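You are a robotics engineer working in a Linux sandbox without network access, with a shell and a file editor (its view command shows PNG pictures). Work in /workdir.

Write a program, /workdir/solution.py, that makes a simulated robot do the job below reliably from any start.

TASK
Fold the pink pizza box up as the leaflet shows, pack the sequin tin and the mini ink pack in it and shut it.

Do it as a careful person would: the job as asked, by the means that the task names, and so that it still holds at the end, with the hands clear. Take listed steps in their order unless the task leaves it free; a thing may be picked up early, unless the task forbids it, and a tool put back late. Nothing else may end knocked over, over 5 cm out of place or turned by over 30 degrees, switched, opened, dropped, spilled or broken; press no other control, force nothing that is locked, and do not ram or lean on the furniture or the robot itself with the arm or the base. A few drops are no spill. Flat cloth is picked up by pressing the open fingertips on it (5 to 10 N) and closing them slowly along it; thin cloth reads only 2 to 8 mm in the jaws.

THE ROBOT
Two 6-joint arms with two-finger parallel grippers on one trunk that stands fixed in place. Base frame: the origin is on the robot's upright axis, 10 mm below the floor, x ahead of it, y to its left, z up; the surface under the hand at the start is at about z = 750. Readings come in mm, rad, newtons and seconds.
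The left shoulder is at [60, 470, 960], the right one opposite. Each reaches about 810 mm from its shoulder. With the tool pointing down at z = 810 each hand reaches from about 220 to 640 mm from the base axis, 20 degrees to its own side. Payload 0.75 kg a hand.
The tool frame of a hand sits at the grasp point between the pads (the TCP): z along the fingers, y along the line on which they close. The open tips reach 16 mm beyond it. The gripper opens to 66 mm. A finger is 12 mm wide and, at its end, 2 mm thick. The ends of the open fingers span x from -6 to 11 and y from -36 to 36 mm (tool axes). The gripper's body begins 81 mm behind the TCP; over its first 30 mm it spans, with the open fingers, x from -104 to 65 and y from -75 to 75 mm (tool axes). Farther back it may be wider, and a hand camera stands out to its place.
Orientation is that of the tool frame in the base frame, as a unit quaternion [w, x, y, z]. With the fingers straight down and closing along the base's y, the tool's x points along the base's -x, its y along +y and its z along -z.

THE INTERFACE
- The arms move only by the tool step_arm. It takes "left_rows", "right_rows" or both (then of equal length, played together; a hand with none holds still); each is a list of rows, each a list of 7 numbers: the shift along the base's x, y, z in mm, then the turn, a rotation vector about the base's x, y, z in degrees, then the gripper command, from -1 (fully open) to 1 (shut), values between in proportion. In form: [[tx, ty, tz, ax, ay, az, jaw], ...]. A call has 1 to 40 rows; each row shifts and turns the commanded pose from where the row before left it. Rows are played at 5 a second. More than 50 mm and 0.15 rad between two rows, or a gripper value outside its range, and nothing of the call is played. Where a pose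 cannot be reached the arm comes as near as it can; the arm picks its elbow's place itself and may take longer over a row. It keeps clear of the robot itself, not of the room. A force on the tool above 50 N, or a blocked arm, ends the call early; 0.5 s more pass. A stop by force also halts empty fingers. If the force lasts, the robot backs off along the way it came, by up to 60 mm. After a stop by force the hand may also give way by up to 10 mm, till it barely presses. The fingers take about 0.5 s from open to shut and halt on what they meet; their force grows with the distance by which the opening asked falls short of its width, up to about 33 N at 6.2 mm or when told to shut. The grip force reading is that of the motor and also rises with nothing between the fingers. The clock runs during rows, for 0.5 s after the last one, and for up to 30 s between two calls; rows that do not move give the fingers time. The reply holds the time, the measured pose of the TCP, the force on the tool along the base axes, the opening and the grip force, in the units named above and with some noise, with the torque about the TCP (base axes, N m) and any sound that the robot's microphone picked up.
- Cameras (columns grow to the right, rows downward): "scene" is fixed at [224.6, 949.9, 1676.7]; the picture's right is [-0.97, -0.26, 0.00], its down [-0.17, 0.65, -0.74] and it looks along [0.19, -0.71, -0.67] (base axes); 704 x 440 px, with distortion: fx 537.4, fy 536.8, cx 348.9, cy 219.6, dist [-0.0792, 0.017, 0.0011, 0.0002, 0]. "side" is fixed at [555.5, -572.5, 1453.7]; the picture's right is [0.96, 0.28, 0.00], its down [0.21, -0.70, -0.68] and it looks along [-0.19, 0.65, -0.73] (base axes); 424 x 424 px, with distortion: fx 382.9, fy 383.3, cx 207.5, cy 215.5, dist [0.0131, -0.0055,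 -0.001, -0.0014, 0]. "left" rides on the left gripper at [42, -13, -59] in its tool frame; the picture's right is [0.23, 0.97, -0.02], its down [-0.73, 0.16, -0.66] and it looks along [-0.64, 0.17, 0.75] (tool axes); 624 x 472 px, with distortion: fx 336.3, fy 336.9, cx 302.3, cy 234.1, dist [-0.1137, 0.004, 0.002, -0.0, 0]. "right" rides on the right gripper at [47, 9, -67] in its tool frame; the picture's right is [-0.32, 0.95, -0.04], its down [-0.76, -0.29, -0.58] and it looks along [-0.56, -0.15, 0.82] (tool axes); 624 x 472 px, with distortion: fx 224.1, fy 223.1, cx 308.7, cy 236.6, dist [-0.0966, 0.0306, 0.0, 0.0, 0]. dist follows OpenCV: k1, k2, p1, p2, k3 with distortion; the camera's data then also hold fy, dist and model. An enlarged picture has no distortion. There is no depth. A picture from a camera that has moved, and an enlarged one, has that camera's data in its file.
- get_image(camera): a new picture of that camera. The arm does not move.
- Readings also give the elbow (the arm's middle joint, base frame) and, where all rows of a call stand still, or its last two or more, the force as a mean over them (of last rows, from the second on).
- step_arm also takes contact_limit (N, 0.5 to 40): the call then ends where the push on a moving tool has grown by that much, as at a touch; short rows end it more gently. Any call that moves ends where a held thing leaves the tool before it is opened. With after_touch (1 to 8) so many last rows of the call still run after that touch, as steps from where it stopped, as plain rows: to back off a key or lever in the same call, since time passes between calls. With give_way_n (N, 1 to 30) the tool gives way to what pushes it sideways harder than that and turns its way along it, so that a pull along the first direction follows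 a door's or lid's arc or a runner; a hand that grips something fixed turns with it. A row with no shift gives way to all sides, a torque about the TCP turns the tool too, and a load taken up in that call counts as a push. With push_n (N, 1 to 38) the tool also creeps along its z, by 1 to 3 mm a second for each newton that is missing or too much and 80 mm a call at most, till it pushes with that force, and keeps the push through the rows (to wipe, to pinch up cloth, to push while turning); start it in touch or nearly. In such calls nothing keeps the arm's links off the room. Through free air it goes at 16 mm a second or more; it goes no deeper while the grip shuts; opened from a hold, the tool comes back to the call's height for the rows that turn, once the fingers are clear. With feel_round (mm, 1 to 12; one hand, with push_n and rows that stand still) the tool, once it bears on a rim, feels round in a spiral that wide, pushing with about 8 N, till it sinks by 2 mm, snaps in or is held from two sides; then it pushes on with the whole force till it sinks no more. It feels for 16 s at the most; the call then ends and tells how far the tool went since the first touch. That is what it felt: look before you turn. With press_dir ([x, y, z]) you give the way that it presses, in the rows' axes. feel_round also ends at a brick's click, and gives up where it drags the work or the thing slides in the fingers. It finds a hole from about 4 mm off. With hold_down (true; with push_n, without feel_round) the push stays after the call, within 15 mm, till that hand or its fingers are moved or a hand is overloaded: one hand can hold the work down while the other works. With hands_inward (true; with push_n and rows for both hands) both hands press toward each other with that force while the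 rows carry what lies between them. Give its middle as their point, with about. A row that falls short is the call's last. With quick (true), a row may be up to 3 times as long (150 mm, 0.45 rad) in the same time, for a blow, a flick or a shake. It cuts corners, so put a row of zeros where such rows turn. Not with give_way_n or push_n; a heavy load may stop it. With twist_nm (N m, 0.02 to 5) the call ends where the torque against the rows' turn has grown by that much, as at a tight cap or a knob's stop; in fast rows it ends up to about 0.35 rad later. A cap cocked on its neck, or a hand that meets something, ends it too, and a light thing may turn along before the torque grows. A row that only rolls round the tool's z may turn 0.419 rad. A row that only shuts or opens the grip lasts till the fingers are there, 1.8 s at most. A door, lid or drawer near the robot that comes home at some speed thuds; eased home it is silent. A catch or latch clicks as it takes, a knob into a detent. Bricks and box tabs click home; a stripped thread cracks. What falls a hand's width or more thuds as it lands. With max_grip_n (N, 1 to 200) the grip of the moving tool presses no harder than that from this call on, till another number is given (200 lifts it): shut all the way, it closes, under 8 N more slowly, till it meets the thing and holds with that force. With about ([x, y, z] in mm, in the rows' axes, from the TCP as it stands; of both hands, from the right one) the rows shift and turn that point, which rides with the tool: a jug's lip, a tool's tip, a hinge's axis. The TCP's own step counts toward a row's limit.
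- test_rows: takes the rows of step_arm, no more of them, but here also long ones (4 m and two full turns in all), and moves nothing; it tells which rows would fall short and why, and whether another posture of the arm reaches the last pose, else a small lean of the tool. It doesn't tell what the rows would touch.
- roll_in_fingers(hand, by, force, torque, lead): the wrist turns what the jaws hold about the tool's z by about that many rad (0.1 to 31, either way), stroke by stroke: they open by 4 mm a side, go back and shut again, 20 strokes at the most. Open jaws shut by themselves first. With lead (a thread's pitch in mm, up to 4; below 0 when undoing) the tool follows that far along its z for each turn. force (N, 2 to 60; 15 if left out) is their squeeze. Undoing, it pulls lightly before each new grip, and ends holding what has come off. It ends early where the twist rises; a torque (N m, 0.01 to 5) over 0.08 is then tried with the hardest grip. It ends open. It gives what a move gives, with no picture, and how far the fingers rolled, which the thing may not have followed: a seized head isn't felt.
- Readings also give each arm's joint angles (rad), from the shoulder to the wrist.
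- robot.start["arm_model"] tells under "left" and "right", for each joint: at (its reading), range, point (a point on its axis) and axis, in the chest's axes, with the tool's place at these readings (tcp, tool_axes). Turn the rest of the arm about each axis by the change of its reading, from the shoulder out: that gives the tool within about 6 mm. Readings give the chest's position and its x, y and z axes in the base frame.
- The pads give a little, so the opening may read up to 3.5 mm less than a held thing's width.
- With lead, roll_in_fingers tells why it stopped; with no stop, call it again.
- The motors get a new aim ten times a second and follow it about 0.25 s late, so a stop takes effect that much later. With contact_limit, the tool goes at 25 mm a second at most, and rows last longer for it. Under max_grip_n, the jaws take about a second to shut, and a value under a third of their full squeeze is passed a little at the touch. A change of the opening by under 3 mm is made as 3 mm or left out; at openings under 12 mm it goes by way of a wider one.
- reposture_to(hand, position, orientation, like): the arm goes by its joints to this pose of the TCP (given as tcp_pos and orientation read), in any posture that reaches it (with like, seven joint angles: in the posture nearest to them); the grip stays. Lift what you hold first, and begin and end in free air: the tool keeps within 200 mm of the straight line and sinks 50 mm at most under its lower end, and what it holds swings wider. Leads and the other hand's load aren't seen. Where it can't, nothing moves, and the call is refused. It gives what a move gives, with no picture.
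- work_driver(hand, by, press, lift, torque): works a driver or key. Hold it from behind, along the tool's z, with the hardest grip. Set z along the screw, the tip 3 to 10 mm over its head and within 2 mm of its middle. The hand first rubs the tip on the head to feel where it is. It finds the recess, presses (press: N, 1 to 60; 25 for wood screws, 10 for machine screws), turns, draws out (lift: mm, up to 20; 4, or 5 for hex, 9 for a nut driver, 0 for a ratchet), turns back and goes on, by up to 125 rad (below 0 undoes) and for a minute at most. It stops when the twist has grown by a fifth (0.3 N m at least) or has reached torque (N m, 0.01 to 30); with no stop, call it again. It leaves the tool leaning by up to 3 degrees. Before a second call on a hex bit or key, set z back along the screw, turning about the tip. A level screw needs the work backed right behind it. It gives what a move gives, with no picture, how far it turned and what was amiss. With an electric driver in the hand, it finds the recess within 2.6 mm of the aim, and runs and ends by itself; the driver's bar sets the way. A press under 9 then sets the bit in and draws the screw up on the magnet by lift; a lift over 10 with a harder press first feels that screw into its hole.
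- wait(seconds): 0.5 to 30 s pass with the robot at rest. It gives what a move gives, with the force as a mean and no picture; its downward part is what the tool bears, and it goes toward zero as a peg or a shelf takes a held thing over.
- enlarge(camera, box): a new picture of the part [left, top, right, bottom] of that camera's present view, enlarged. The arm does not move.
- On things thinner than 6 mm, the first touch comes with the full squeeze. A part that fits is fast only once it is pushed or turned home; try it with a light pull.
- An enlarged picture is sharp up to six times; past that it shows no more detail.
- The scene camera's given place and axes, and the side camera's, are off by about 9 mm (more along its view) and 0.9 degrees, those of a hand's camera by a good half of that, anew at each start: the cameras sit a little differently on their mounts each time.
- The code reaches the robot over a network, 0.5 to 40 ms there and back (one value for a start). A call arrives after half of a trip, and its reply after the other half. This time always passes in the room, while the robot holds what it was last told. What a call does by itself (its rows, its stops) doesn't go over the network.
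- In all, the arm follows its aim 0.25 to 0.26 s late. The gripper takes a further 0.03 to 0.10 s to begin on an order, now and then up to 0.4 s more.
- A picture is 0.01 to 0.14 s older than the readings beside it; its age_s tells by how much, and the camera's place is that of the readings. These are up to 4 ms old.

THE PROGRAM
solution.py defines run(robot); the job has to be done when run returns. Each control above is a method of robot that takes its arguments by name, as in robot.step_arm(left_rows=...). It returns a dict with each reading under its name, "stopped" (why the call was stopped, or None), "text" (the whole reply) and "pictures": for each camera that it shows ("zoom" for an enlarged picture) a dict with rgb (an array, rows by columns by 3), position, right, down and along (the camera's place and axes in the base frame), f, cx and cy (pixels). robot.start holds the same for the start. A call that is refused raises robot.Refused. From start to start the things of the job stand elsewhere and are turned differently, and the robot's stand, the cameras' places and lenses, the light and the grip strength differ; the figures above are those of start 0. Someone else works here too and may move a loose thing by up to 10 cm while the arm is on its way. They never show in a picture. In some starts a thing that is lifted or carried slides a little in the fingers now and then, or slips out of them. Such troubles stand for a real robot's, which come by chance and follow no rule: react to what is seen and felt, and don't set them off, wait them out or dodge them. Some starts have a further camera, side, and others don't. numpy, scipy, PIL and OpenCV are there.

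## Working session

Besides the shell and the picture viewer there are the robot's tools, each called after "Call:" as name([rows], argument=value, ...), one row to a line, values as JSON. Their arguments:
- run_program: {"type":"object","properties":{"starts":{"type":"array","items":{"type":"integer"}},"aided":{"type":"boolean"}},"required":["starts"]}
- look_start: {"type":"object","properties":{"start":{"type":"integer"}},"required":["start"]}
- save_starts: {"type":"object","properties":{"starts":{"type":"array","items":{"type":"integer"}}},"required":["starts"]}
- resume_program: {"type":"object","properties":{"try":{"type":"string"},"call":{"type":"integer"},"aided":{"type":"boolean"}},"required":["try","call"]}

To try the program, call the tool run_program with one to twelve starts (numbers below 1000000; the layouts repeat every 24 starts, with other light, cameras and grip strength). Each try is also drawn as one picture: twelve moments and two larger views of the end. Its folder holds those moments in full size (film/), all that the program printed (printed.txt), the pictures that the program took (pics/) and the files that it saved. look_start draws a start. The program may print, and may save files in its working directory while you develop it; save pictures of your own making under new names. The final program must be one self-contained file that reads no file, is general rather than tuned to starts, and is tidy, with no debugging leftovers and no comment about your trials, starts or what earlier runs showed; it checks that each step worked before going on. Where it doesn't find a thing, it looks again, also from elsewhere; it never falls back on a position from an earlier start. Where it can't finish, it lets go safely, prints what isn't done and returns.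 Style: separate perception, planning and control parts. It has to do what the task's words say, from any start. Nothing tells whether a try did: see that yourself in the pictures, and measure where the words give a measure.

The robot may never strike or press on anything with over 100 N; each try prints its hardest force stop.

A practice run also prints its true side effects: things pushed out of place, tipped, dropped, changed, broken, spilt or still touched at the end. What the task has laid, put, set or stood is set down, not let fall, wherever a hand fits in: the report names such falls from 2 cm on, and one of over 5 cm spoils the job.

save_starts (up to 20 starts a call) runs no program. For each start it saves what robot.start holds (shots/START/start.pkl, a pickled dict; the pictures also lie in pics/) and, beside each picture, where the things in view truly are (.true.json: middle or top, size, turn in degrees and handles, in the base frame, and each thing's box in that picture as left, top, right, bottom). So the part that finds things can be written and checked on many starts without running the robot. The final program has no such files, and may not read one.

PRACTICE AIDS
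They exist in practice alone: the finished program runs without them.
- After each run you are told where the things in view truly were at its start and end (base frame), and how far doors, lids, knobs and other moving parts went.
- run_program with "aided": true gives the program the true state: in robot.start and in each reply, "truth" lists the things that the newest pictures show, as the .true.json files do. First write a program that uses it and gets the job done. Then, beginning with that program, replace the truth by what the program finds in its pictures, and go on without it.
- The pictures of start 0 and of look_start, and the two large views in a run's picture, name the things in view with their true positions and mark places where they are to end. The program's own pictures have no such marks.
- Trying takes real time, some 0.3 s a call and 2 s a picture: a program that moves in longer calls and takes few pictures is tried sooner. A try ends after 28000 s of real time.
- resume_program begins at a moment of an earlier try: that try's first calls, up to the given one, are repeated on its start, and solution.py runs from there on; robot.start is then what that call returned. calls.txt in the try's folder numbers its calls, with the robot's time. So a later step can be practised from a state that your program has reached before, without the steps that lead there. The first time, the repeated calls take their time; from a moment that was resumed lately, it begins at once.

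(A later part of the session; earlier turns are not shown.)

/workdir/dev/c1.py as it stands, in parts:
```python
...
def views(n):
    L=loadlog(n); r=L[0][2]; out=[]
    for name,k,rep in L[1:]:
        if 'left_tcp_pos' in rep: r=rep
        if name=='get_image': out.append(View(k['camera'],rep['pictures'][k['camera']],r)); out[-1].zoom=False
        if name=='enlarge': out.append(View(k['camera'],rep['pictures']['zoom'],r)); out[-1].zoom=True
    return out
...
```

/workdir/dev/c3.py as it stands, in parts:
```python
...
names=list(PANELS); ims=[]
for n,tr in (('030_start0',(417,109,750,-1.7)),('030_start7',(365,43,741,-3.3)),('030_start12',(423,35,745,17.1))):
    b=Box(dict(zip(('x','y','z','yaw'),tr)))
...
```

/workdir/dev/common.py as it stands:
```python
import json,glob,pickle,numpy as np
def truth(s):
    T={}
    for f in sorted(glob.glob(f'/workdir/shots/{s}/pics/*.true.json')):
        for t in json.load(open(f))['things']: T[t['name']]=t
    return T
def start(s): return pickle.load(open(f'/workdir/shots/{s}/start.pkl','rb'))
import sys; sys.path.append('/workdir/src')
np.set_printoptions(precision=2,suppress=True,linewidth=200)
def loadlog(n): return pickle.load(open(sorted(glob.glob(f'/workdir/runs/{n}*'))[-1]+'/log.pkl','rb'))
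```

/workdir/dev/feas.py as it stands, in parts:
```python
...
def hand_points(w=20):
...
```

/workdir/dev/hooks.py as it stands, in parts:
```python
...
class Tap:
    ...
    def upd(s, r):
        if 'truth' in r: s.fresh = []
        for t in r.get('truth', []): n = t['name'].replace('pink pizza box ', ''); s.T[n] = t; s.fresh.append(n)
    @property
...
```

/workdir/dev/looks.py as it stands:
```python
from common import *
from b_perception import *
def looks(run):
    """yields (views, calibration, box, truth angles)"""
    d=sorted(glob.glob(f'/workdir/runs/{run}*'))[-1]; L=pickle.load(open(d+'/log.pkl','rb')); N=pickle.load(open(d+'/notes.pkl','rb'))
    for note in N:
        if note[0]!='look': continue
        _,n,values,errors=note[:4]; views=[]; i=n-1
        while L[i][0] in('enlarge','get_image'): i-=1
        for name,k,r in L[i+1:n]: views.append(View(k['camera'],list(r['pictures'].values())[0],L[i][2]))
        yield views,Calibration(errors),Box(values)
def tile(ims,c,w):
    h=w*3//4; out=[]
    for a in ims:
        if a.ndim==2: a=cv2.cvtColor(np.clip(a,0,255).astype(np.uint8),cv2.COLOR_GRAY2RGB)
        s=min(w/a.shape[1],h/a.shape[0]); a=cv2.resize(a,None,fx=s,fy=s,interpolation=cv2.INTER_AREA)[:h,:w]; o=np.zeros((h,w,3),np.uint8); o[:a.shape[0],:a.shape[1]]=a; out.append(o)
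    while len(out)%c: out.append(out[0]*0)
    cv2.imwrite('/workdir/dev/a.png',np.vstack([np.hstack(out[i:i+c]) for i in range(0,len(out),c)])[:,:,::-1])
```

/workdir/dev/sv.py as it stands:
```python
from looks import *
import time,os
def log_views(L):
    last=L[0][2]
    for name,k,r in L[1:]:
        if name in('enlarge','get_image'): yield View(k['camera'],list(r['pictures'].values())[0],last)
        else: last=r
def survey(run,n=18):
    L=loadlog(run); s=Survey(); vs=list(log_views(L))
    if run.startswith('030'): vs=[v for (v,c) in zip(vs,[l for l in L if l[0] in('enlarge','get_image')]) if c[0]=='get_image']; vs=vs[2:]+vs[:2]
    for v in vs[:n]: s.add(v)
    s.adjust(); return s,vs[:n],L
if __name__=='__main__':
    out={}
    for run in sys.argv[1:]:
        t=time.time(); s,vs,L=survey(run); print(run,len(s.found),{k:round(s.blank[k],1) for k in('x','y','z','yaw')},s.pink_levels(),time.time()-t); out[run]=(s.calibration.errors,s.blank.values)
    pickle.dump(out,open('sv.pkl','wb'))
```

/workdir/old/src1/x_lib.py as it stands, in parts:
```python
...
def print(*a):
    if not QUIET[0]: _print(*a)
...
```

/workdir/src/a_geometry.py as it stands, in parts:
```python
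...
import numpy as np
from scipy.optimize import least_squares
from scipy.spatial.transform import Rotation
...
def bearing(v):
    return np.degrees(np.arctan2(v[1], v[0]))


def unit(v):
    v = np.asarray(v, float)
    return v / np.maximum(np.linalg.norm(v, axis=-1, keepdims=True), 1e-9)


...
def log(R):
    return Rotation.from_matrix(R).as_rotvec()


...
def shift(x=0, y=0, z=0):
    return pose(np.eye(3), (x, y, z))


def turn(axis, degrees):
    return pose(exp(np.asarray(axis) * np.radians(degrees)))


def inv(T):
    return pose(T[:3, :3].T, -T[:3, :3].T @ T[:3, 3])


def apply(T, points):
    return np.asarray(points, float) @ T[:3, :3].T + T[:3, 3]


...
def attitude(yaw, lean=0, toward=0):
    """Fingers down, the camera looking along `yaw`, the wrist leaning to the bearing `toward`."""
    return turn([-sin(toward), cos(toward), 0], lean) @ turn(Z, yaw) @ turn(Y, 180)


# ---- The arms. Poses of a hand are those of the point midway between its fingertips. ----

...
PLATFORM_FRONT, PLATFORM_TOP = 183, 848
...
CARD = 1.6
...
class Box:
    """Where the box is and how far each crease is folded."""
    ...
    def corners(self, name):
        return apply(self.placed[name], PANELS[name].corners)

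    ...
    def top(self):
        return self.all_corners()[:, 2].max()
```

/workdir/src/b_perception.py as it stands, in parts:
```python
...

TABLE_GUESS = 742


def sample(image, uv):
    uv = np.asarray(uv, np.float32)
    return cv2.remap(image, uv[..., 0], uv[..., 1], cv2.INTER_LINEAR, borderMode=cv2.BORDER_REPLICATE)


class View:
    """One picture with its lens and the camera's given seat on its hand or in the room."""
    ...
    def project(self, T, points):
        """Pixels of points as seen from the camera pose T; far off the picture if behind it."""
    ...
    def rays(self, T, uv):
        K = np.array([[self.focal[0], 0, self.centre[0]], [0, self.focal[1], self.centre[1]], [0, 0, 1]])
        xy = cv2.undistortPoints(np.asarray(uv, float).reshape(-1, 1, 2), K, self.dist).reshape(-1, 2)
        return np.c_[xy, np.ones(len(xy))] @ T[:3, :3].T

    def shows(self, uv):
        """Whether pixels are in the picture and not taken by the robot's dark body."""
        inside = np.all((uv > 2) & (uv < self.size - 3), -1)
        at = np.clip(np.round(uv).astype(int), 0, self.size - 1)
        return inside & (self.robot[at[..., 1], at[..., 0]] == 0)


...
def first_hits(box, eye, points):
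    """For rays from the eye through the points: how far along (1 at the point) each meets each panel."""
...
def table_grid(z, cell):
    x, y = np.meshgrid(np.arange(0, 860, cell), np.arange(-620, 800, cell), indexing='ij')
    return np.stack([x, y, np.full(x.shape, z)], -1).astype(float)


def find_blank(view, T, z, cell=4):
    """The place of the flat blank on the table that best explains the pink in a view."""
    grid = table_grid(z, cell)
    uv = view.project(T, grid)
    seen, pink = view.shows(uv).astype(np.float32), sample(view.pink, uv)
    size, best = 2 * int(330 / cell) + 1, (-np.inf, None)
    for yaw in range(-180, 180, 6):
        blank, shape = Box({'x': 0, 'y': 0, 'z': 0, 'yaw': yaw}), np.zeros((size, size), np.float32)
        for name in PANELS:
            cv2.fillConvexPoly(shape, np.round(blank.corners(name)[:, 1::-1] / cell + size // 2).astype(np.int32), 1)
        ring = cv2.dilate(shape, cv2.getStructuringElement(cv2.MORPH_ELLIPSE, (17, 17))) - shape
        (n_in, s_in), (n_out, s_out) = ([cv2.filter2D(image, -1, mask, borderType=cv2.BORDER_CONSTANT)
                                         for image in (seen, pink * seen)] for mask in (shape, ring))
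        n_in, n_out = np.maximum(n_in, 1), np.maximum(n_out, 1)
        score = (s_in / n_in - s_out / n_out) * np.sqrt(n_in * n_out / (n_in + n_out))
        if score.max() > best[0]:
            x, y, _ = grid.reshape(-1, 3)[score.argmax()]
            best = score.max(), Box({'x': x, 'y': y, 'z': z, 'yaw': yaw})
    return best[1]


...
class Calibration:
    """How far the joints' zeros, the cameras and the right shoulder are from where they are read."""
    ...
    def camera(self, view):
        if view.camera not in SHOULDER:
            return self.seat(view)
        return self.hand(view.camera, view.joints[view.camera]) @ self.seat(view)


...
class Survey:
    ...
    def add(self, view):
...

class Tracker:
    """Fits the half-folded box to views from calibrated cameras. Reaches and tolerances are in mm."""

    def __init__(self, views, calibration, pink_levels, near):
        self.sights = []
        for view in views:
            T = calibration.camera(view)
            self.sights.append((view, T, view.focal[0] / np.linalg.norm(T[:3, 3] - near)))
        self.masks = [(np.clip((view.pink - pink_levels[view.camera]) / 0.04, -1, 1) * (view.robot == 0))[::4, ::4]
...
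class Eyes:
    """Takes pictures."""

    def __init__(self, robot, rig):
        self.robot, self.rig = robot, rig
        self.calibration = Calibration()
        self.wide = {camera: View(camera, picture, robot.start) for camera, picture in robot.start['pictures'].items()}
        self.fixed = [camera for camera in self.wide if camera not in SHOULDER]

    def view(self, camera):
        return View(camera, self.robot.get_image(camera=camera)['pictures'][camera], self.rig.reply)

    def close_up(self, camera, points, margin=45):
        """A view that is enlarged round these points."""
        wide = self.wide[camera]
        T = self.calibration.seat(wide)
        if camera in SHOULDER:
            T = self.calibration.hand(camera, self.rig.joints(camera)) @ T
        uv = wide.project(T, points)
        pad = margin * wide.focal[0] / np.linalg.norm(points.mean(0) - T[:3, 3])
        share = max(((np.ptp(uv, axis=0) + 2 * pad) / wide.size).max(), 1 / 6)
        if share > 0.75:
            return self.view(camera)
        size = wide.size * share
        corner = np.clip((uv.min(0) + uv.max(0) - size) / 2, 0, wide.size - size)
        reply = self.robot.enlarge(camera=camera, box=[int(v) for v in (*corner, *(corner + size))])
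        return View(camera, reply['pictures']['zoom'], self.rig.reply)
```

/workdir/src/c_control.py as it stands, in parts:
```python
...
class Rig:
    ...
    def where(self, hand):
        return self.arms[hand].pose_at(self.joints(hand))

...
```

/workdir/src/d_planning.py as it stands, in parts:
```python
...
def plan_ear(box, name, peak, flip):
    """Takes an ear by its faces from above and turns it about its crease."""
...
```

View /workdir/dev/a.png

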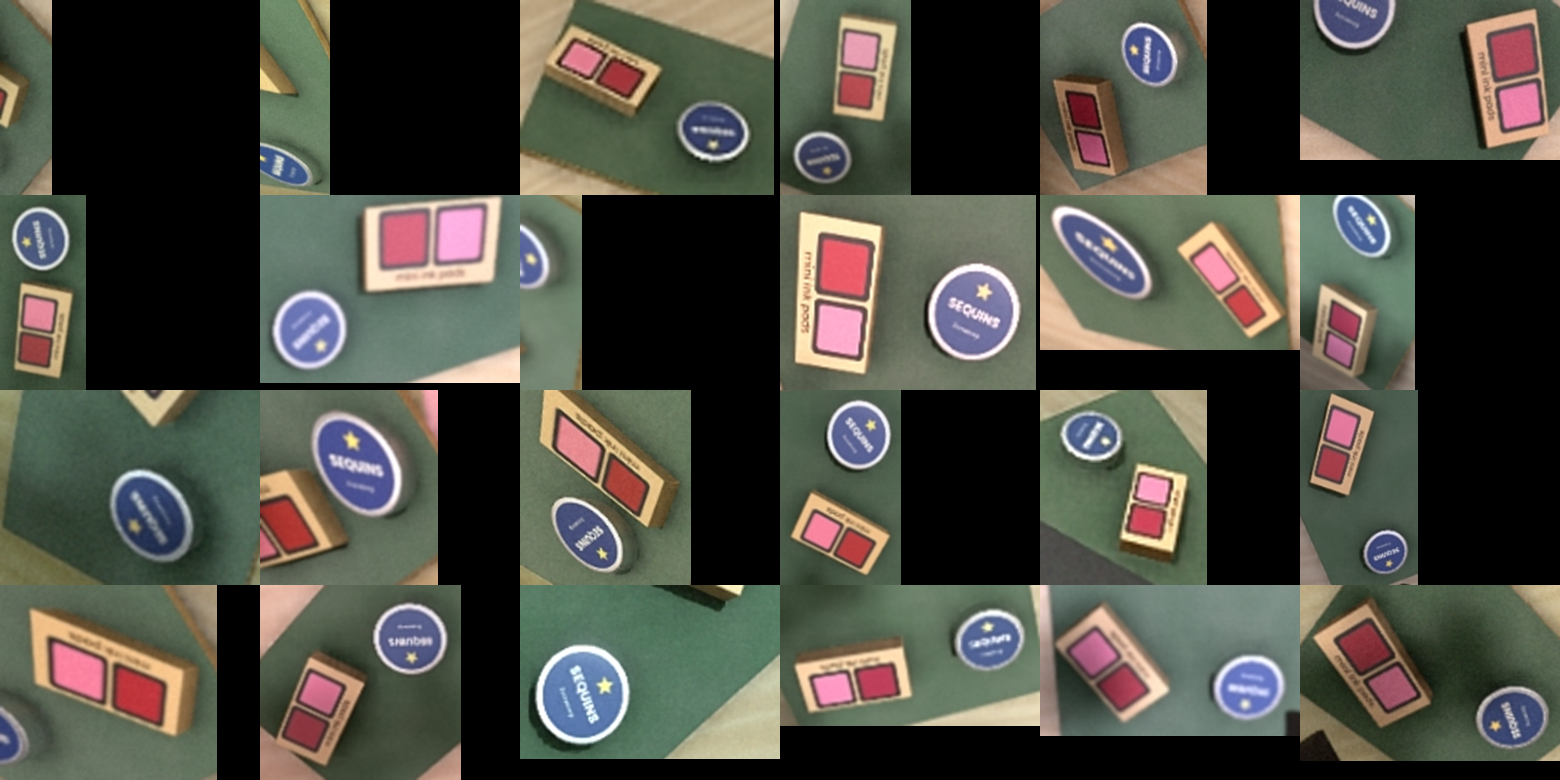

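```bash
cd /workdir && python - <<'E'
p='src/a_geometry.py'; s=open(p).read()
s=s.replace('''# ---- The arms.''','''class Block:
    """An upright block with rounded corners. Its frame lies in the middle of its top."""

    def __init__(self, frame, size, rounding=0):
        self.frame, self.size, self.rounding = frame, np.asarray(size, float), rounding
        self.top, self.yaw = frame[:3, 3], bearing(frame[:3, 0])

    def beside(self, points):
        """The distance of points from its outline, seen from above; negative inside."""
        out = np.abs(apply(inv(self.frame), points)[..., :2]) - self.size[:2] / 2 + self.rounding
        return np.linalg.norm(np.maximum(out, 0), axis=-1) + np.minimum(out.max(-1), 0) - self.rounding

    def distance(self, points):
        return np.maximum(self.beside(points), points[..., 2] - self.top[2])


# ---- The arms.''',1)
open(p,'w').write(s)
p='src/b_perception.py'; s=open(p).read()
s=s.replace('''class Tracker:''','''def stamp(reach, cell, yaw):
    """The cells of a square kernel, in the frame of a thing that is turned by `yaw`."""
    steps = np.arange(-int(reach / cell), int(reach / cell) + 1) * cell
    x, y = np.meshgrid(steps, steps, indexing='ij')
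    return apply(turn(Z, -yaw), np.stack([x, y, 0 * x], -1))


def correlate(image, kernel):
    return cv2.filter2D(image.astype(np.float32), -1, kernel.astype(np.float32), borderType=cv2.BORDER_CONSTANT)


class Table:
    """The table's front edge, the foot of what stands at its back, and the board on it."""

    CELL = 4

    def __init__(self, survey):
        self.z = survey.blank['z'] - CARD / 2
        self.grid = grid = table_grid(self.z, self.CELL)
        colour, slope = self.mosaic(survey)
        self.board = self.find_board(colour)
        on_blank = np.isfinite(first_hits(survey.blank, 1e6 * Z, grid.reshape(-1, 3))).any(0).reshape(slope.shape)
        lines = ((slope > 0.22) & (self.board.beside(grid) > 30) & (grid[..., 0] > PLATFORM_FRONT)
                 & (cv2.dilate(on_blank.astype(np.uint8), np.ones((7, 7))) == 0))
        self.front = self.find_front(grid[lines & (grid[..., 0] < 430)])
        _, parts, stats, _ = cv2.connectedComponentsWithStats((lines & (self.inward(grid) > 280)).astype(np.uint8))
        standing = (parts > 0) & (stats[parts, cv2.CC_STAT_AREA] > 25)
        foot = np.where(standing, grid[..., 0], grid[-1, 0, 0]).min(0)
        self.back = (foot + np.abs(grid[0, :, 1] - grid[0, :, 1:2]) * 0.7).min(1)

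    def mosaic(self, survey):
        """Seen from above, the colour against the table's and its slope, as medians over the views."""
        colours, slopes = [], []
        for edges in survey.found:
            view, T = edges.view, survey.calibration.camera(edges.view)
            uv = view.project(T, self.grid)
            pixel = ((self.grid - T[:3, 3]) ** 2).sum(-1) / (T[2, 3] - self.z) / view.focal[0]
            wood = np.median(sample(view.logs, [edges.pixels + 6 * edges.normal]), 1)
            colours.append(np.where((view.shows(uv) & (pixel < 7))[..., None], sample(view.logs, uv) - wood, np.nan))
            slopes.append(2 * np.concatenate(np.gradient(colours[-1], axis=(0, 1)), -1))
        colour, slope = (np.ma.median(np.ma.masked_invalid(layers), 0).filled(0) for layers in (colours, slopes))
        return colour, np.linalg.norm(slope, axis=-1)

    def find_board(self, colour):
        green = (colour @ [-1, 1, 0] > 0.14) & (colour @ [0, 1, -1] > -0.36) & (colour[..., 0] < -0.3)
        green = cv2.morphologyEx((green & (self.grid[..., 0] < 640)).astype(np.uint8), cv2.MORPH_OPEN, np.ones((3, 3)))
        count, parts, stats, _ = cv2.connectedComponentsWithStats(cv2.dilate(green, np.ones((7, 7))))
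        if count < 2:
            return Block(shift(), (0, 0))
        cells = self.grid[(parts == 1 + stats[1:, cv2.CC_STAT_AREA].argmax()) & (green > 0)]
        middle, size, yaw = cv2.minAreaRect(cells[:, :2].astype(np.float32))
        return Block(shift(*middle, self.z + BOARD_HEIGHT) @ turn(Z, yaw), np.add(size, 2 * self.CELL))

    @staticmethod
    def find_front(points):
        """The line x = a + b y through most of the points."""
        best = (50, 0, 0)
        for b in np.arange(-0.6, 0.6, 0.01):
            votes = np.convolve(np.histogram(points[:, 0] - b * points[:, 1], 150, (0, 450))[0], np.ones(3), 'same')
            best = max(best, (votes.max(), 3 * votes.argmax() + 1.5, b))
        return best[1:]

    def inward(self, points):
        """How far points are from the front edge."""
        a, b = self.front
        return (points[..., 0] - a - b * points[..., 1]) / np.hypot(1, b)

    def distance(self, points):
        """How far points are from the board and from what stands, leaning back, behind the work."""
        back = np.interp(points[..., 1], self.grid[0, :, 1], self.back) + 0.45 * (points[..., 2] - self.z)
        return np.minimum(back - points[..., 0], self.board.distance(points))


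class Item:
    """A thing to be packed, known by the print on its top."""

    def __init__(self, name, size, rounding, patches):
        self.name, self.shape = name, Block(shift(), size, rounding)
        self.patches = [(Block(shift(x, y), (width, length), radius), np.log(np.add(rgb, 8)))
                        for x, y, width, length, radius, rgb in patches]
        cells = stamp(size[0] / 2, 1.5, 0)
        self.points = cells[self.shape.beside(cells) < 0]
        self.pattern = self.painted(self.points)

    def painted(self, points):
        """The print at these points, with zero mean and unit norm."""
        colours, on_top = np.zeros(points.shape), self.shape.beside(points) < 0
        for patch, colour in self.patches:
            colours += (colour - colours) * np.clip(0.5 - patch.beside(points) / 1.5, 0, 1)[..., None]
        colours = (colours - colours[on_top].mean()) * on_top[..., None]
        return colours / np.linalg.norm(colours)

    def spot(self, view, T, z, cell=2):
        """Where in one view something looks most like it: x, y, z, yaw and size in percent."""
        grid = table_grid(z, cell)[90:330, 60:560]
        uv = view.project(T, grid)
        image, best = sample(view.logs, uv), (-1, None)
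        inside = np.all((uv > 0) & (uv < view.size), -1)
        for yaw in range(0, 360, 360 if self.shape.rounding else 12):
            cells = stamp(46, cell, yaw)
            pattern, mask = self.painted(cells), self.shape.beside(cells) < 0
            spread = correlate((image ** 2).sum(2), mask) - correlate(image.sum(2), mask) ** 2 / (3 * mask.sum())
            score = sum(correlate(image[..., c], pattern[..., c]) for c in range(3))
            score *= inside / np.sqrt(np.abs(spread) + 0.1 * mask.sum())
            if score.max() > best[0]:
                best = score.max(), np.r_[grid.reshape(-1, 3)[score.argmax()], yaw, 100]
        return best[1]

    def likeness(self, view, T, place):
        points = apply(shift(*place[:3]) @ turn(Z, place[3]), self.points * place[4] / 100)
        colours = sample(view.logs, [view.project(T, points)])[0]
        return (colours * self.pattern).sum() / np.sqrt((colours.var() + 0.01) * colours.size)

    def find(self, views, calibration, table):
        """The thing as a block, or None if no view shows it."""
        sights = [(view, calibration.camera(view)) for view in views]
        z = table.z + BOARD_HEIGHT / 2 + self.shape.size[2]

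        def cost(place):
            return (((place[2] - z) / 40) ** 2 + ((place[4] - 100) / 50) ** 2
                    - sum(max(self.likeness(*sight, place), 0) ** 3 for sight in sights))

        steps = np.vstack([np.zeros(5), 3 * np.eye(5)])
        starts = [self.spot(*sight, z) + steps for sight in sights]
        place = min((minimize(cost, start[0], method='Nelder-Mead', options={'initial_simplex': start, 'xatol': 0.05})
                     for start in starts), key=lambda fit: fit.fun).x
        self.last = [self.likeness(*sight, place) for sight in sights]
        if max(self.likeness(*sight, place) for sight in sights) < 0.65:
            return None
        scale = place[4] / 100
        return Block(shift(*place[:3]) @ turn(Z, place[3]), self.shape.size * scale, self.shape.rounding * scale)


TIN = Item('sequin tin', (50, 50, 16), 25, [(0, 0, 60, 60, 0, (225, 225, 230)), (0, 0, 44, 44, 22, (55, 70, 150)),
                                            (0, 0, 30, 30, 15, (75, 90, 160))])
INK_PACK = Item('mini ink pack', (76, 42, 17), 0, [
    (0, 0, 90, 60, 0, (220, 185, 135)), (-16, 3, 31, 31, 3, (55, 45, 45)), (16, 3, 31, 31, 3, (55, 45, 45)),
    (-16, 3, 26, 26, 2, (185, 50, 65)), (16, 3, 26, 26, 2, (235, 140, 175))])


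class Tracker:''',1)
s=s.replace("TABLE_GUESS = 742\n","TABLE_GUESS = 742\nBOARD_HEIGHT = 8\n")
s=s.replace("""[cv2.filter2D(image, -1, mask, borderType=cv2.BORDER_CONSTANT)
                                         for image in (seen, pink * seen)] for mask in (shape, ring))""","""[correlate(image, mask) for image in (seen, pink * seen)]
                                        for mask in (shape, ring))""")
open(p,'w').write(s)
E
sed -i 's/from scipy.optimize import least_squares/from scipy.optimize import least_squares, minimize/' src/a_geometry.py
cd dev; cat > m3.py <<'E'
from sv import *
ims=[]
for run,n in (('031',0),('030_start7',7),('030_start12',12)):
    s,vs,L=survey(run); t=time.time(); tb=Table(s); T=truth(n); print(run,'front',tb.front,'back',np.interp([-100,0,100,200,300,400],tb.grid[0,:,1],tb.back),tb.board.top,tb.board.size,tb.board.yaw,T['small project board']['centre'],'%.1fs'%(time.time()-t))
    d=np.array(T['pink pizza box']['centre'])-s.blank.frame[:3,3]
    for it in (TIN,INK_PACK):
        t=time.time(); b=it.find([vs[2],vs[9],vs[15]],s.calibration,tb); print('  ',it.name,np.array(it.last),b and (b.top+d,b.size,b.yaw),[T[it.name][k] for k in('centre','foot_top_z','size','yaw')],'%.1fs'%(time.time()-t))
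    if n==0:
        v=View('scene',L[0][2]['pictures']['scene'],L[0][2]); C=s.calibration.camera(v); r=v.rays(C,[(192,316),(293,212),(110,211),(222,102)]); o=C[:3,3]
        f=[o+a*(tb.z-o[2])/a[2] for a in r[:2]]; u=unit(f[0]-f[1]); print(f,[o+a*((p-o)@u)/(a@u)-p for a,p in zip(r[2:],f)])
E
python m3.py
```

```text
031 front (np.float64(229.5), np.float64(0.09000000000000064)) back [604.  669.6 688.  686.8 700.  699.6] [ 451.   -257.    756.53] [163.56 211.65] 45.0 [444.0, -245.0, 753.0] 0.9s
   sequin tin [0.56 0.6  0.  ] None [[489.0, -254.0, 766.0], [757.0, 774.0], [49.0, 49.0, 17.0], -36.0] 0.3s
   mini ink pack [0.73 0.8  0.25] (array([ 418.7 , -231.05,  772.37]), array([75.9 , 41.95, 16.98]), np.float64(-120.7534122423096)) [[420.0, -230.0, 766.0], [757.0, 774.0], [80.0, 44.0, 17.0], -120.0] 3.7s
[array([733.31, 355.67, 748.53]), array([635.01, -14.59, 748.53])] [array([147.71, -39.21, 232.81]), array([175.61, -46.62, 269.88])]
030_start7 front (np.float64(187.5), np.float64(5.551115123125783e-16)) back [516.  532.  544.  564.  548.  566.8] [ 291.81 -318.51  748.82] [156.41 214.27] 12.994615554809572 [292.0, -316.0, 744.0] 0.8s
   sequin tin [0.62 0.76 0.09] (array([ 321.61, -363.13,  765.15]), array([45.09, 45.09, 14.43]), np.float64(4.567671195461128)) [[318.0, -362.0, 756.0], [748.0, 764.0], [48.0, 48.0, 17.0], -56.0] 0.3s
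   mini ink pack [0.79 0.8  0.06] (array([ 279.24, -282.59,  764.45]), array([77.16, 42.64, 17.26]), np.float64(88.89081642779)) [[277.0, -282.0, 756.0], [748.0, 764.0], [81.0, 45.0, 16.0], 89.0] 3.7s
030_start12 front (np.float64(265.5), np.float64(0.24000000000000077)) back [620. 656. 688. 730. 712. 728.] [ 362.74 -253.61  753.76] [156.51 211.8 ] 72.89727020263672 [362.0, -254.0, 748.0] 0.8s
   sequin tin [0.69 0.79 0.12] (array([ 403.1 , -239.93,  768.33]), array([47.41, 47.41, 15.17]), np.float64(1.8316414404339594)) [[403.0, -241.0, 760.0], [752.0, 768.0], [50.0, 50.0, 16.0], -143.0] 0.3s
   mini ink pack [0.75 0.85 0.74] (array([ 311.86, -251.48,  770.49]), array([76.33, 42.18, 17.07]), np.float64(51.30914177688594)) [[312.0, -253.0, 761.0], [752.0, 770.0], [80.0, 44.0, 18.0], 52.0] 3.7s
```

```bash
cd /workdir && python - <<'E'
p='src/b_perception.py'; s=open(p).read()
a=s.index("TIN = Item("); b=s.index("class Tracker:")
s=s[:a]+'''TIN = Item('sequin tin', (50, 50, 16), 25, [
    (0, 0, 60, 60, 0, (215, 215, 220)), (0, 0, 42, 42, 21, (55, 70, 140)),
    (0, 0, 29, 5, 0, (150, 155, 195)), (0, 11, 6, 6, 3, (220, 200, 110))])
INK_PACK = Item('mini ink pack', (77, 42.5, 17), 0, [
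    (0, 0, 90, 60, 0, (220, 185, 135)), (-15.3, 3, 29.5, 29.5, 3, (55, 45, 45)), (15.3, 3, 29.5, 29.5, 3, (55, 45, 45)),
    (-15.3, 3, 24, 24, 2, (185, 50, 65)), (15.3, 3, 24, 24, 2, (235, 140, 175))])


'''+s[b:]
s=s.replace("range(0, 360, 360 if self.shape.rounding else 12)","range(0, 360, 15)")
open(p,'w').write(s)
E
cd dev; cat > m4.py <<'E'
from sv import *
ims=[]
class tb: pass
for n in (9,15,19,21,4):
    st=start(n); T=truth(n); tb.z=T['pink pizza box']['centre'][2]+3; v=View('right',st['pictures']['right'],st); C=Calibration()
    for it in (TIN,INK_PACK):
        b=it.find([v],C,tb); print(n,np.array(it.last),end=' ')
        if not b: continue
        g=stamp(45,.3,0); im=sample(v.rgb,v.project(C.camera(v),apply(b.frame,g*b.size[0]/it.shape.size[0])))
        for p in [it.shape]+[p for p,_ in it.patches[1:]]: im[np.abs(p.beside(g))<.15]=(0,255,255)
        ims.append(im)
tile(ims,5,330)
E
python m4.py
```

```text
9 [0.82] 9 [0.87] 15 [0.88] 15 [0.84] 19 [0.85] 19 [0.8] 21 [0.8] 21 [0.83] 4 [0.35] 4 [0.81] 
```

View /workdir/dev/a.png

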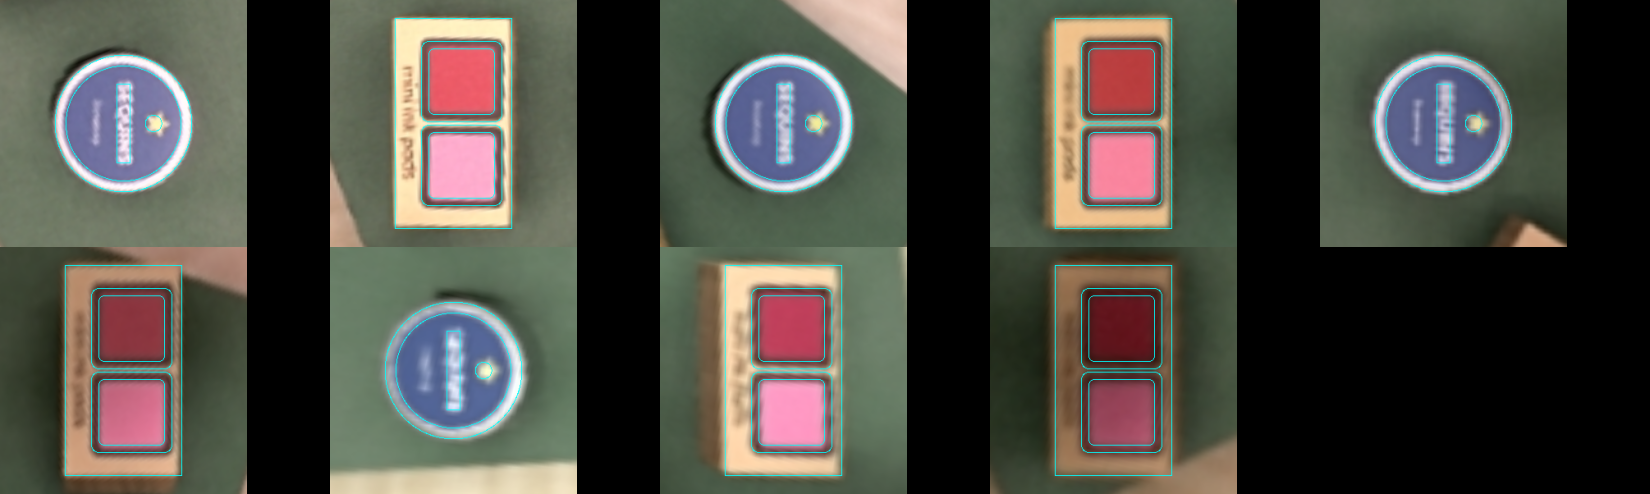

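```bash
cd /workdir/dev && python - <<'E'
from common import *
for s in (0,3): print([(n,t['centre'],t.get('size')) for n,t in truth(s).items() if 'pizza' not in n][2:9])
E
cd ..; grep -l "drag(job, [0-9]" runs/*/*.py 2>/dev/null | head; ls runs/041_start0 | head -20; for r in 041 043 045 047 050; do echo "== $r"; cut -c1-170 runs/${r}_start0/printed.txt | grep -v '^\[' | head -22; done
```

```text
[('small project board', [444.0, -245.0, 753.0], [156.0, 201.0, 8.0])]
[('small project board', [415.0, -117.0, 747.0], [158.0, 208.0, 9.0])]
runs/031_start0/solution.py
calls.txt
film
film.png
log.pkl
notes.pkl
pics
printed.txt
solution.py
state217.pkl
state226.pkl
state240.pkl
state251.pkl
state262.pkl
state273.pkl
== 041
171 pinch l e 4.3 -0.7 1.2 F -2 -0 30 w51.9/8 box 404 190 751 1 0 RS78
172 half l e 4.5 -0.6 0.3 F -16 12 24 w51.2/6 box 404 190 750 1 0 LS24 RS78
175 peak l e 4.8 1.4 0.4 F -16 10 20 w48.3/7 box 407 188 750 1 0 LS45 RS78
    box 416 188 751 2 0 LS22 RS78
186 fork l e -3.1 0.5 2.0 F -9 7 2 w2.4/8 box 423 190 751 2 1 LS93 RS78
    box 419 190 751 3 0 LS49 RS78
Trying again: stopped in row 16 (left hand): the held thing left the tool; the commanded pose is now the measured one
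    box 421 193 751 4 0 LS49 RS78
210 fork l e -0.4 -0.7 -0.7 F -14 8 4 w1.5/6 box 424 194 751 3 1 LS136 RS78
    box 421 195 751 4 0 LS81 RS78
    box 393 190 751 0 0 LS81 RS77
229 hold r e -2.7 0.0 -2.5 F 5 8 10 w66.0/0 box 393 190 751 0 0 LS81 RS77
233 ear l e 0.0 0.4 0.1 F 10 -10 -3 w0.9/33 box 393 190 751 0 0 LS81 RS85 RFE130
    box 393 190 751 0 0 LS81 RS80 RFE77
244 ear l e -0.1 0.4 -1.2 F 5 -9 -6 w0.9/34 box 393 190 751 0 0 LS84 LFE130 RS80 RFE77
    box 393 190 751 0 0 LS81 LFE77 RS80 RFE77
255 ear l e -1.7 -1.2 1.2 F -11 6 1 w0.9/33 box 393 189 752 0 0 FW-2 LS81 LFE77 RS84 RFE77 RBE129
    box 393 189 751 0 0 LS81 LFE77 RS80 RFE77 RBE76
266 ear l e 0.7 -0.1 0.4 F -7 7 3 w0.9/33 box 393 189 751 0 0 LS84 LFE77 LBE130 RS80 RFE77 RBE76
    box 393 189 751 0 0 LS82 LFE77 LBE77 RS80 RFE77 RBE76
== 043
281 pinch l e 2.4 -1.5 0.7 F 8 -14 27 w56.4/8 box 392 191 751 0 0 LS82 LFE77 LBE77 RS80 RFE77 RBE76
282 half l e 2.0 -1.6 0.6 F 12 -16 13 w55.8/6 box 392 191 751 0 0 WT12 IW13 LS82 LFE77 LBE77 RS80 RFE77 RBE76
286 peak l e 0.5 -2.6 0.8 F 2 -9 10 w49.5/6 box 392 197 751 0 0 WT8 IW37 LS82 LFE77 LBE77 RS80 RFE77 RBE76
    box 392 200 751 1 0 IW17 LS81 LFE77 LBE77 RS80 RFE77 RBE76
    box 365 125 751 8 0 IW17 LS81 LFE77 LBE77 RS79 RFE77 RBE76
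305 hold l e -0.9 1.0 -2.2 F 6 -7 10 w4.9/0 box 365 125 750 8 0 IW17 LS81 LFE77 LBE77 RS79 RFE77 RBE76
308  r e 1.5 0.3 -0.7 F -8 -6 6 w4.2/0 box 365 125 750 8 0 IW17 LS81 LFE77 LBE77 RS79 RFE77 RBE76
Traceback (most recent call last):
  File "solution.py", line 1096, in run
    try: main(TAP)
         ~~~~^^^^^
  File "solution.py", line 1133, in main
    rig.move(RIGHT, *part); show(rig, RIGHT, '', H); snap(job, 'scene', 90, (0, -65, 40)); job.eyes.view(RIGHT)
    ~~~~~~~~^^^^^^^^^^^^^^
  File "solution.py", line 688, in move
    self.play({hand: self.arms[hand].rows_along(ways)})
    ~~~~~~~~~^^^^^^^^^^^^^^^^^^^^^^^^^^^^^^^^^^^^^^^^^^
  File "solution.py", line 685, in play
== 045
305 hold l e -1.3 1.8 -2.5 F 3 -4 14 w4.9/0 box 365 125 750 8 0 IW17 LS81 LFE77 LBE77 RS79 RFE77 RBE76
310 up r e 4.1 1.8 -0.9 F -8 -12 2 w2.7/9 box 365 125 750 8 0 FW54 IW12 LS78 LFE80 LBE77 RS77 RFE79 RBE76
311 rest r e 1.0 0.8 0.7 F 9 9 -4 w25.7/0 box 365 125 750 8 0 FW29 IW16 LS78 LFE77 LBE77 RS77 RFE77 RBE76
314  r e -0.6 -1.4 -0.1 F -7 -9 5 w3.2/0 box 365 125 750 8 0 FW40 WT2 IW22 LS78 LFE77 LBE77 RS77 RFE77 RBE76
317  r e 0.4 -2.1 -1.0 F -9 -12 3 w3.1/0 box 365 125 750 8 0 FW76 IW20 LS74 LFE85 LBE77 RS74 RFE85 RBE76
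320  r e 2.0 -0.9 -2.6 F -8 -12 2 w31.6/0 box 365 125 750 8 0 FW108 WT3 IW20 LS70 LFE134 LBE77 RS69 RFE133 RBE76
323  r e -3.5 -1.3 4.8 F -7 -13 5 w32.1/0 box 365 125 750 8 0 FW115 WT7 IW28 LS68 LFE145 LBE77 RS68 RFE145 RBE76
326  r e -7.3 -1.0 12.7 F -7 -14 7 w32.5/1 box 365 125 750 8 0 FW120 WT10 IW35 LS65 LFE151 LBE77 RS65 RFE151 RBE76
329  r e -14.5 -1.1 27.8 F 7 22 6 w20.6/2 box 365 125 750 8 0 FW114 WT80 IW31 LS59 LFE172 LBE77 RS59 RFE172 RBE76
332  r e -12.7 -0.7 30.0 F 0 9 10 w5.8/33 box 365 125 750 8 0 FW105 WT165 IW-33 LS57 LFE170 LBE77 RS57 RFE170 RBE76
    box 364 127 751 8 0 FW67 WT86 IW-2 LS65 LFE100 LBE77 RS64 RFE101 RBE76
== 047
277 ear l e -0.0 0.7 0.2 F -11 7 2 w0.9/33 box 393 189 755 0 3 FW3 LS82 LFE77 LBE77 RS82 RFE148 RBE76
283 ear l e -0.3 -1.4 -0.1 F 4 -8 -5 w0.9/33 box 393 189 755 0 2 LS83 LFE147 LBE77 RS80 RFE88 RBE76
289 ear l e -0.8 -1.3 -0.9 F -10 7 -0 w0.9/33 box 393 189 754 0 2 FW-8 WT2 IW4 LS82 LFE88 LBE77 RS82 RFE88 RBE146
295 ear l e 1.0 -1.8 0.1 F 3 -5 0 w0.9/33 box 393 189 753 0 2 FW-7 WT2 IW3 LS82 LFE88 LBE147 RS80 RFE88 RBE87
    box 392 188 751 0 0 LS82 LFE88 LBE88 RS80 RFE88 RBE87
308 pinch l e 4.4 -1.0 1.4 F 9 -16 31 w55.4/8 box 392 188 751 0 0 LS82 LFE88 LBE88 RS80 RFE88 RBE87
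309 half l e 3.4 -1.7 1.8 F 12 -18 12 w54.7/6 box 392 189 751 0 0 WT12 IW14 LS82 LFE88 LBE88 RS80 RFE88 RBE87
313 peak l e 1.5 -3.8 1.4 F 5 -9 12 w47.1/8 box 392 196 751 -1 0 WT4 IW40 LS80 LFE96 LBE88 RS80 RFE88 RBE87
    box 393 199 751 -1 0 IW19 LS80 LFE88 LBE87 RS80 RFE88 RBE87
328 up r e 1.1 -1.4 0.9 F -10 -14 2 w0.9/33 box 393 199 750 -1 0 FW63 WT-5 IW-5 LS80 LFE88 LBE87 RS80 RFE88 RBE87
    box 392 200 751 -1 0 FW34 IW7 LS80 LFE88 LBE87 RS80 RFE88 RBE87
    box 364 124 751 8 0 FW33 IW7 LS80 LFE88 LBE87 RS78 RFE88 RBE87
348 hold l e 2.1 -0.3 3.4 F 8 -2 14 w0.9/34 box 367 121 751 9 0 FW33 IW7 LS80 LFE87 LBE87 RS91 RFE88 RBE87
351  r e 0.2 0.4 1.1 F -9 -9 1 w47.8/0 box 367 121 750 9 0 FW84 WT5 IW13 LS80 LFE88 LBE87 RS91 RFE90 RBE87
353  r e 1.9 0.9 0.5 F -8 -12 3 w47.6/0 box 367 121 750 8 0 FW90 WT10 IW23 LS80 LFE92 LBE87 RS91 RFE90 RBE87
355  r e -0.1 1.1 0.3 F -7 -12 3 w47.6/0 box 367 121 750 8 0 FW91 WT20 IW31 LS80 LFE94 LBE87 RS91 RFE92 RBE87
357  r e 2.4 2.2 5.8 F -4 -14 2 w48.5/2 box 367 121 750 8 0 FW91 WT24 IW34 LS80 LFE95 LBE87 RS91 RFE117 RBE87
359  r e 1.0 3.4 10.5 F -17 -36 22 w49.0/4 box 368 124 750 8 0 FW92 WT31 IW36 LS81 LFE99 LBE87 RS91 RFE159 RBE87
Traceback (most recent call last):
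== 050
348 hold l e 2.1 -1.1 3.7 F 10 -5 16 w0.9/32 box 367 121 750 8 0 FW33 IW7 LS80 LFE87 LBE87 RS91 RFE88 RBE87
351  r e 0.7 1.6 0.2 F -7 -10 3 w47.8/0 box 367 121 750 8 0 FW83 WT5 IW14 LS80 LFE88 LBE87 RS91 RFE90 RBE87
354  r e 0.0 1.5 0.7 F -5 -11 5 w58.5/0 box 367 121 750 8 0 FW90 WT13 IW29 LS80 LFE92 LBE87 RS91 RFE90 RBE87
357  r e -1.4 0.9 3.0 F 3 1 -5 w64.3/0 box 367 121 750 8 0 FW90 WT25 IW41 LS81 LFE95 LBE87 RS91 RFE90 RBE87
360  r e -0.1 0.5 1.5 F -5 -15 6 w64.1/0 box 366 121 750 8 0 FW91 WT19 IW73 LS82 LFE95 LBE87 RS91 RFE107 RBE87
363  r e -0.3 -1.1 -2.8 F -5 -14 4 w64.4/0 box 366 121 750 8 0 FW90 WT21 IW98 LS84 LFE91 LBE87 RS91 RFE90 RBE87
366  r e -1.4 -1.2 0.7 F -5 -13 4 w64.4/1 box 366 121 750 8 0 FW90 WT23 IW111 LS85 LFE90 LBE87 RS91 RFE90 RBE87
369  r e -0.3 -0.7 -0.8 F 4 19 -4 w64.8/1 box 366 120 750 8 0 FW90 WT34 IW122 LS87 LFE90 LBE87 RS91 RFE90 RBE87
375 narrow r e -0.1 0.4 0.7 F -6 -16 3 w29.8/1 box 367 120 751 8 0 FW90 WT28 IW126 LS88 LFE90 LBE87 RS91 RFE90 RBE87
377  r e 1.3 0.2 -0.0 F -2 -2 -5 w6.0/5 box 367 122 751 8 0 FW90 WT53 IW126 LS88 LFE90 LBE87 RS92 RFE90 RBE87
378 off r e 2.0 0.6 -0.0 F -2 -2 -5 w6.0/6 box 368 121 751 8 0 FW90 WT54 IW125 LS88 LFE90 LBE87 RS92 RFE90 RBE87
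382 above l e 0.6 0.1 0.2 F -11 8 3 w0.0/25 box 368 121 751 8 0 FW90 WT55 IW125 LS88 LFE90 LBE87 RS92 RFE90 RBE87
385 F5 l e 1.1 0.4 1.9 F 6 -4 9 w0.0/26 box 368 121 751 8 0 FW90 WT55 IW124 LS88 LFE90 LBE87 RS92 RFE90 RBE87
386 F10 l e -1.0 0.3 -0.7 F 7 -3 12 w0.0/26 box 368 121 751 8 0 FW90 WT55 IW124 LS88 LFE90 LBE87 RS92 RFE90 RBE87
387 F15 l e -1.1 0.2 -1.1 F 10 -4 18 w0.0/26 box 368 121 751 8 0 FW90 WT59 IW120 LS88 LFE90 LBE87 RS91 RFE90 RBE87
388 F20 l e -1.4 0.7 -1.4 F 6 -4 25 w0.0/26 box 368 121 751 8 0 FW90 WT73 IW108 LS89 LFE90 LBE87 RS91 RFE90 RBE87
389 F25 l e -2.5 0.2 -3.4 F 8 -4 29 w0.0/26 box 368 121 751 8 0 FW90 WT86 IW94 LS89 LFE90 LBE87 RS91 RFE90 RBE87
390 heard click, click
390 F30 l e -3.8 -0.2 -4.6 F 0 0 35 w0.0/26 box 368 121 751 8 0 FW90 WT88 IW93 LS89 LFE90 LBE87 RS91 RFE90 RBE87
391 F35 l e -4.6 -0.3 -5.6 F 5 -2 40 w0.0/26 box 368 121 750 8 0 FW90 WT89 IW91 LS89 LFE90 LBE87 RS91 RFE90 RBE87
    box 368 122 751 8 0 FW90 WT88 IW91 LS89 LFE90 LBE87 RS91 RFE90 RBE87
```

```bash
cd /workdir; for r in 031 047 050 052; do echo "== $r"; awk '/^RESUME ?=/{n++} n>=2' runs/${r}_start0/solution.py | cut -c1-230 | head -30; done; tail -12 runs/031_start0/solution.py | cut -c1-200; head -5 runs/031_start0/printed.txt | cut -c1-200
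```

```text
== 031
== 047
RESUME=('041',273)
def main(robot):
    job = begin(robot); rig = job.rig
    for n in ('right front ear', 'left front ear', 'right back ear', 'left back ear'): job.fold_ear(n, 147)
    job.withdraw(RIGHT); job.look(); save(job)
    job.pry('inner wall'); job.look()
    press, = job.begin(LEFT, [plan_pressing(job.box, 0, 15, attitude(90, 38, 90), 4, 14)]); rig.move(LEFT, *press)
    lift, back = job.begin(RIGHT, [plan_raising(job.box, f, 65, -38) for f in (1, -1)])
    rig.move(RIGHT, *lift); rig.wait(10); show(rig, RIGHT, 'up'); rig.move(RIGHT, *back); job.withdraw(RIGHT); job.look()
    job.carry({'x': 365, 'y': 120, 'yaw': 8}); save(job)
    hold, off = job.begin(LEFT, [plan_steadying(job.box, 'right', 28, 30, f) for f in (1, -1)]); rig.move(LEFT, *hold); show(rig, LEFT, 'hold')
    H = job.box.hinge('front wall')
    sweep, roll, clamp, leave = job.begin(RIGHT, [plan_rolling(job.box, f, k) for k in (20, 30) for f in (1, -1)])
    rig.move(RIGHT, *sweep); show(rig, RIGHT, '', H)
    for i in range(0, len(roll), 2):
        rig.follow(RIGHT, roll[i:i + 2]); show(rig, RIGHT, '', H)
    rig.move(RIGHT, *clamp); show(rig, RIGHT, '', H); snap(job, 'side', 90, (0, -65, 40)); snap(job, 'scene', 70, (0, -65, 40))
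    save(job); rig.arms[RIGHT].trim *= 0
    rig.move(RIGHT, *leave); job.withdraw(RIGHT); rig.move(LEFT, *off); job.look(); save(job)
== 050
RESUME=('047',345)
def main(robot):
    job = begin(robot); rig = job.rig
    hold, off = job.begin(LEFT, [plan_steadying(job.box, 'right', 28, 30, f) for f in (1, -1)]); rig.move(LEFT, *hold); show(rig, LEFT, 'hold')
    H = job.box.hinge('front wall')
    sweep, roll, narrow, clamp, leave = job.begin(RIGHT, [plan_rolling(job.box, 24)])
    rig.move(RIGHT, *sweep); show(rig, RIGHT, '', H)
    for i in range(0, len(roll), 3):
        rig.follow(RIGHT, roll[i:i + 3], 6); show(rig, RIGHT, '', H)
    rig.follow(RIGHT, narrow, 6); show(rig, RIGHT, 'narrow', H); rig.arms[RIGHT].trim *= 0
    rig.move(RIGHT, *clamp); rig.grip(RIGHT, 4.5); show(rig, RIGHT, '', H)
    rig.move(LEFT, *off); show(rig, RIGHT, 'off', H)
    job.leave = leave; save(job)
    W = rig.where(RIGHT) @ inv(clamp[-1].T); B = shift(*(rig.where(RIGHT)[:2, 3] - clamp[-1].T[:2, 3])) @ job.box.frame
    K = lambda z, y=-64: B @ shift(58, y, z) @ attitude(-105, 45, 72)
    rig.travel(LEFT, K(80, 20), job.box['z'] + 100, SHUT); rig.move(LEFT, Way(K(66))); rig.trim(LEFT); show(rig, LEFT, 'above', H)
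    rig.move(LEFT, Way(K(57), speed=3)); snap(job, 'side', 40, (58, -65, 50))
    for F in (5, 10, 15, 20, 25, 30, 35):
        rig.move(LEFT, *[Way(K(57), push=F)] * 2); show(rig, LEFT, 'F%d' % F, H)
    snap(job, 'side', 40, (58, -65, 50))
    rig.move(LEFT, Way(K(70)), Way(K(90, 30)))
    rig.move(RIGHT, *leave); job.withdraw(RIGHT); job.look(); save(job)
== 052
RESUME=('051',434)
def main(robot):
    job = begin(robot); rig = job.rig
    rig.move(RIGHT, Way(shift(y=-25) @ rig.target(RIGHT))); job.withdraw(RIGHT)
    goal = job.box.but({'x': 385, 'y': 110, 'yaw': -5})
    take, tip, back = job.begin(LEFT, [plan_tipping(job.box, goal, 0, 0)]); rig.move(LEFT, *take, *tip[:3], *back[-5:]); job.look()
    for side, flip in (('left', -1),):
        take, fold, back = job.begin(LEFT, [plan_wing(job.box, side, 152, f) for f in (flip, -flip)])
        rig.move(LEFT, *take); show(rig, LEFT, 'take')
        for i in range(0, len(fold), 7): rig.move(LEFT, *fold[i:i + 7]); show(rig, LEFT, 'wing')
        rig.wait(10); rig.move(LEFT, *back); job.look(); save(job, 'wing')
    take, fold, back = job.begin(LEFT, [plan_flap(job.box, 110, -1)])
    rig.move(LEFT, *take); show(rig, LEFT, 'take')
    for i in range(0, len(fold), 8): rig.move(LEFT, *fold[i:i + 8]); show(rig, LEFT, 'flap')
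    rig.wait(5); snap(job, 'scene', 200, (0, 100, 50)); rig.move(LEFT, *back); job.look(); save(job, 'flap')
    pin, = job.begin(RIGHT, [plan_pinning(job.box)]); rig.move(RIGHT, *pin); show(rig, RIGHT, 'pin')
    over, down, home, leave = job.begin(LEFT, [plan_closing(job.box, 1)])
    for i in range(0, len(over), 5): rig.move(LEFT, *over[i:i + 5]); show(rig, LEFT, 'over')
    snap(job, 'side', 120, (0, 0, 70))
    ready, push, rdown, rleave = plan_tucking(job.box)
    rig.move(RIGHT, Way(shift(z=6) @ pin[0].T), Way(pin[0].T @ shift(z=-75)), Way(ready[0].T @ shift(z=-50)), *ready); show(rig, RIGHT, 'ready'); snap(job, 'side', 120, (0, 0, 70))
    for i in range(0, len(push), 5): rig.move(RIGHT, *push[i:i + 5]); show(rig, RIGHT, 'push')
    for i in (0, 4): rig.move_both(down[i:i + 4], rdown[i:i + 4]); show(rig, RIGHT, 'down')
    snap(job, 'side', 120, (0, 0, 70))
    rig.move(RIGHT, *rleave); show(rig, RIGHT, 'left go')
    rig.move(LEFT, *home); show(rig, LEFT, 'home'); job.leave = leave; save(job, 'home')
    rig.move(LEFT, *leave); job.withdraw(RIGHT); job.look(); save(job)
            rig.travel(LEFT, ready.T, job.clear_height, ready.jaw); rig.trim(LEFT)
            rig.move(LEFT, *meet); rig.move(LEFT, *lift[:14]); show(rig, LEFT, 'p1', H)
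            rig.move(LEFT, *lift[14:]); show(rig, LEFT, 'p2', H); rig.move(LEFT, *leave)
        else:
            ready, ways, back = plan_wall_fold(hand, a, peak); peak += 5
            rig.travel(LEFT, ready.T, job.clear_height, ready.jaw); rig.trim(LEFT)
            rig.move(LEFT, *ways[:-11]); show(rig, LEFT, 'f1', H); rig.move(LEFT, *ways[-11:]); show(rig, LEFT, 'f2', H); rig.move(LEFT, *back)
        job.look(); print('  ', truth_line())
def main(robot):
    job = begin(robot)
    drag(job, 395, 175, 0); job.look(); save(job)
    wall(job, 'right side', -1); save(job); wall(job, 'left side', 1); save(job)
[56 survey]
[65 ]
69 p1 l e 3.5 0.8 0.7 F 19 -12 15 w56.6/8 box 396 151 750 -5 0 RS=11
Traceback (most recent call last):
```

```bash
cd /workdir/dev && cat > h1.py <<'E'
from feas import *
b=Box(dict(x=400,y=150,z=742,yaw=0,**{'left side':84,'right side':84}))
ears={(n,f):np.concatenate([apply(w.T,hand_points(10)) for w in plan_ear(b,n,147,f)[2][::2]]) for n in('left front ear','right front ear') for f in(1,-1)}
trees={k:cKDTree(v) for k,v in ears.items()}
print(list(ears))
for x,y,A,w in [(20,-155,(-90,45,-90),66),(0,-160,(-90,33,-90),20),(0,-160,(-90,36,-90),20),(0,-162,(0,38,-90),0),(0,-162,(180,38,-90),0),(0,-162,(90,30,-90),20),(0,-162,(45,36,-90),0),(0,-162,(135,36,-90),0),(0,-162,(-40,42,-90),0),(0,-162,(-140,42,-90),0),(0,-162,(-35,45,-90),0),(60,-162,(90,25,-90),20)]:
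    P=apply(b.frame@shift(x,y,3)@attitude(*A),hand_points(w)); L=hand_points(w)
    print(x,y,A,w,[int(t.query(P)[0].min()) for t in trees.values()],'low %.0f'%(P[L[:,2]<-70,2].min()-742))
E
python h1.py
```

```text
[('left front ear', 1), ('left front ear', -1), ('right front ear', 1), ('right front ear', -1)]
20 -155 (-90, 45, -90) 66 [15, 22, 2, 11] low 0
0 -160 (-90, 33, -90) 20 [11, 0, 0, 11] low 30
0 -160 (-90, 36, -90) 20 [11, 3, 3, 11] low 23
0 -162 (0, 38, -90) 0 [2, 20, 20, 2] low 39
0 -162 (180, 38, -90) 0 [2, 20, 20, 2] low 39
0 -162 (90, 30, -90) 20 [0, 1, 1, 0] low 31
0 -162 (45, 36, -90) 0 [1, 16, 1, 0] low 21
0 -162 (135, 36, -90) 0 [0, 1, 16, 1] low 21
0 -162 (-40, 42, -90) 0 [13, 9, 28, 7] low 21
0 -162 (-140, 42, -90) 0 [7, 28, 9, 13] low 21
0 -162 (-35, 45, -90) 0 [16, 15, 34, 13] low 19
60 -162 (90, 25, -90) 20 [4, 34, 0, 0] low 40
```

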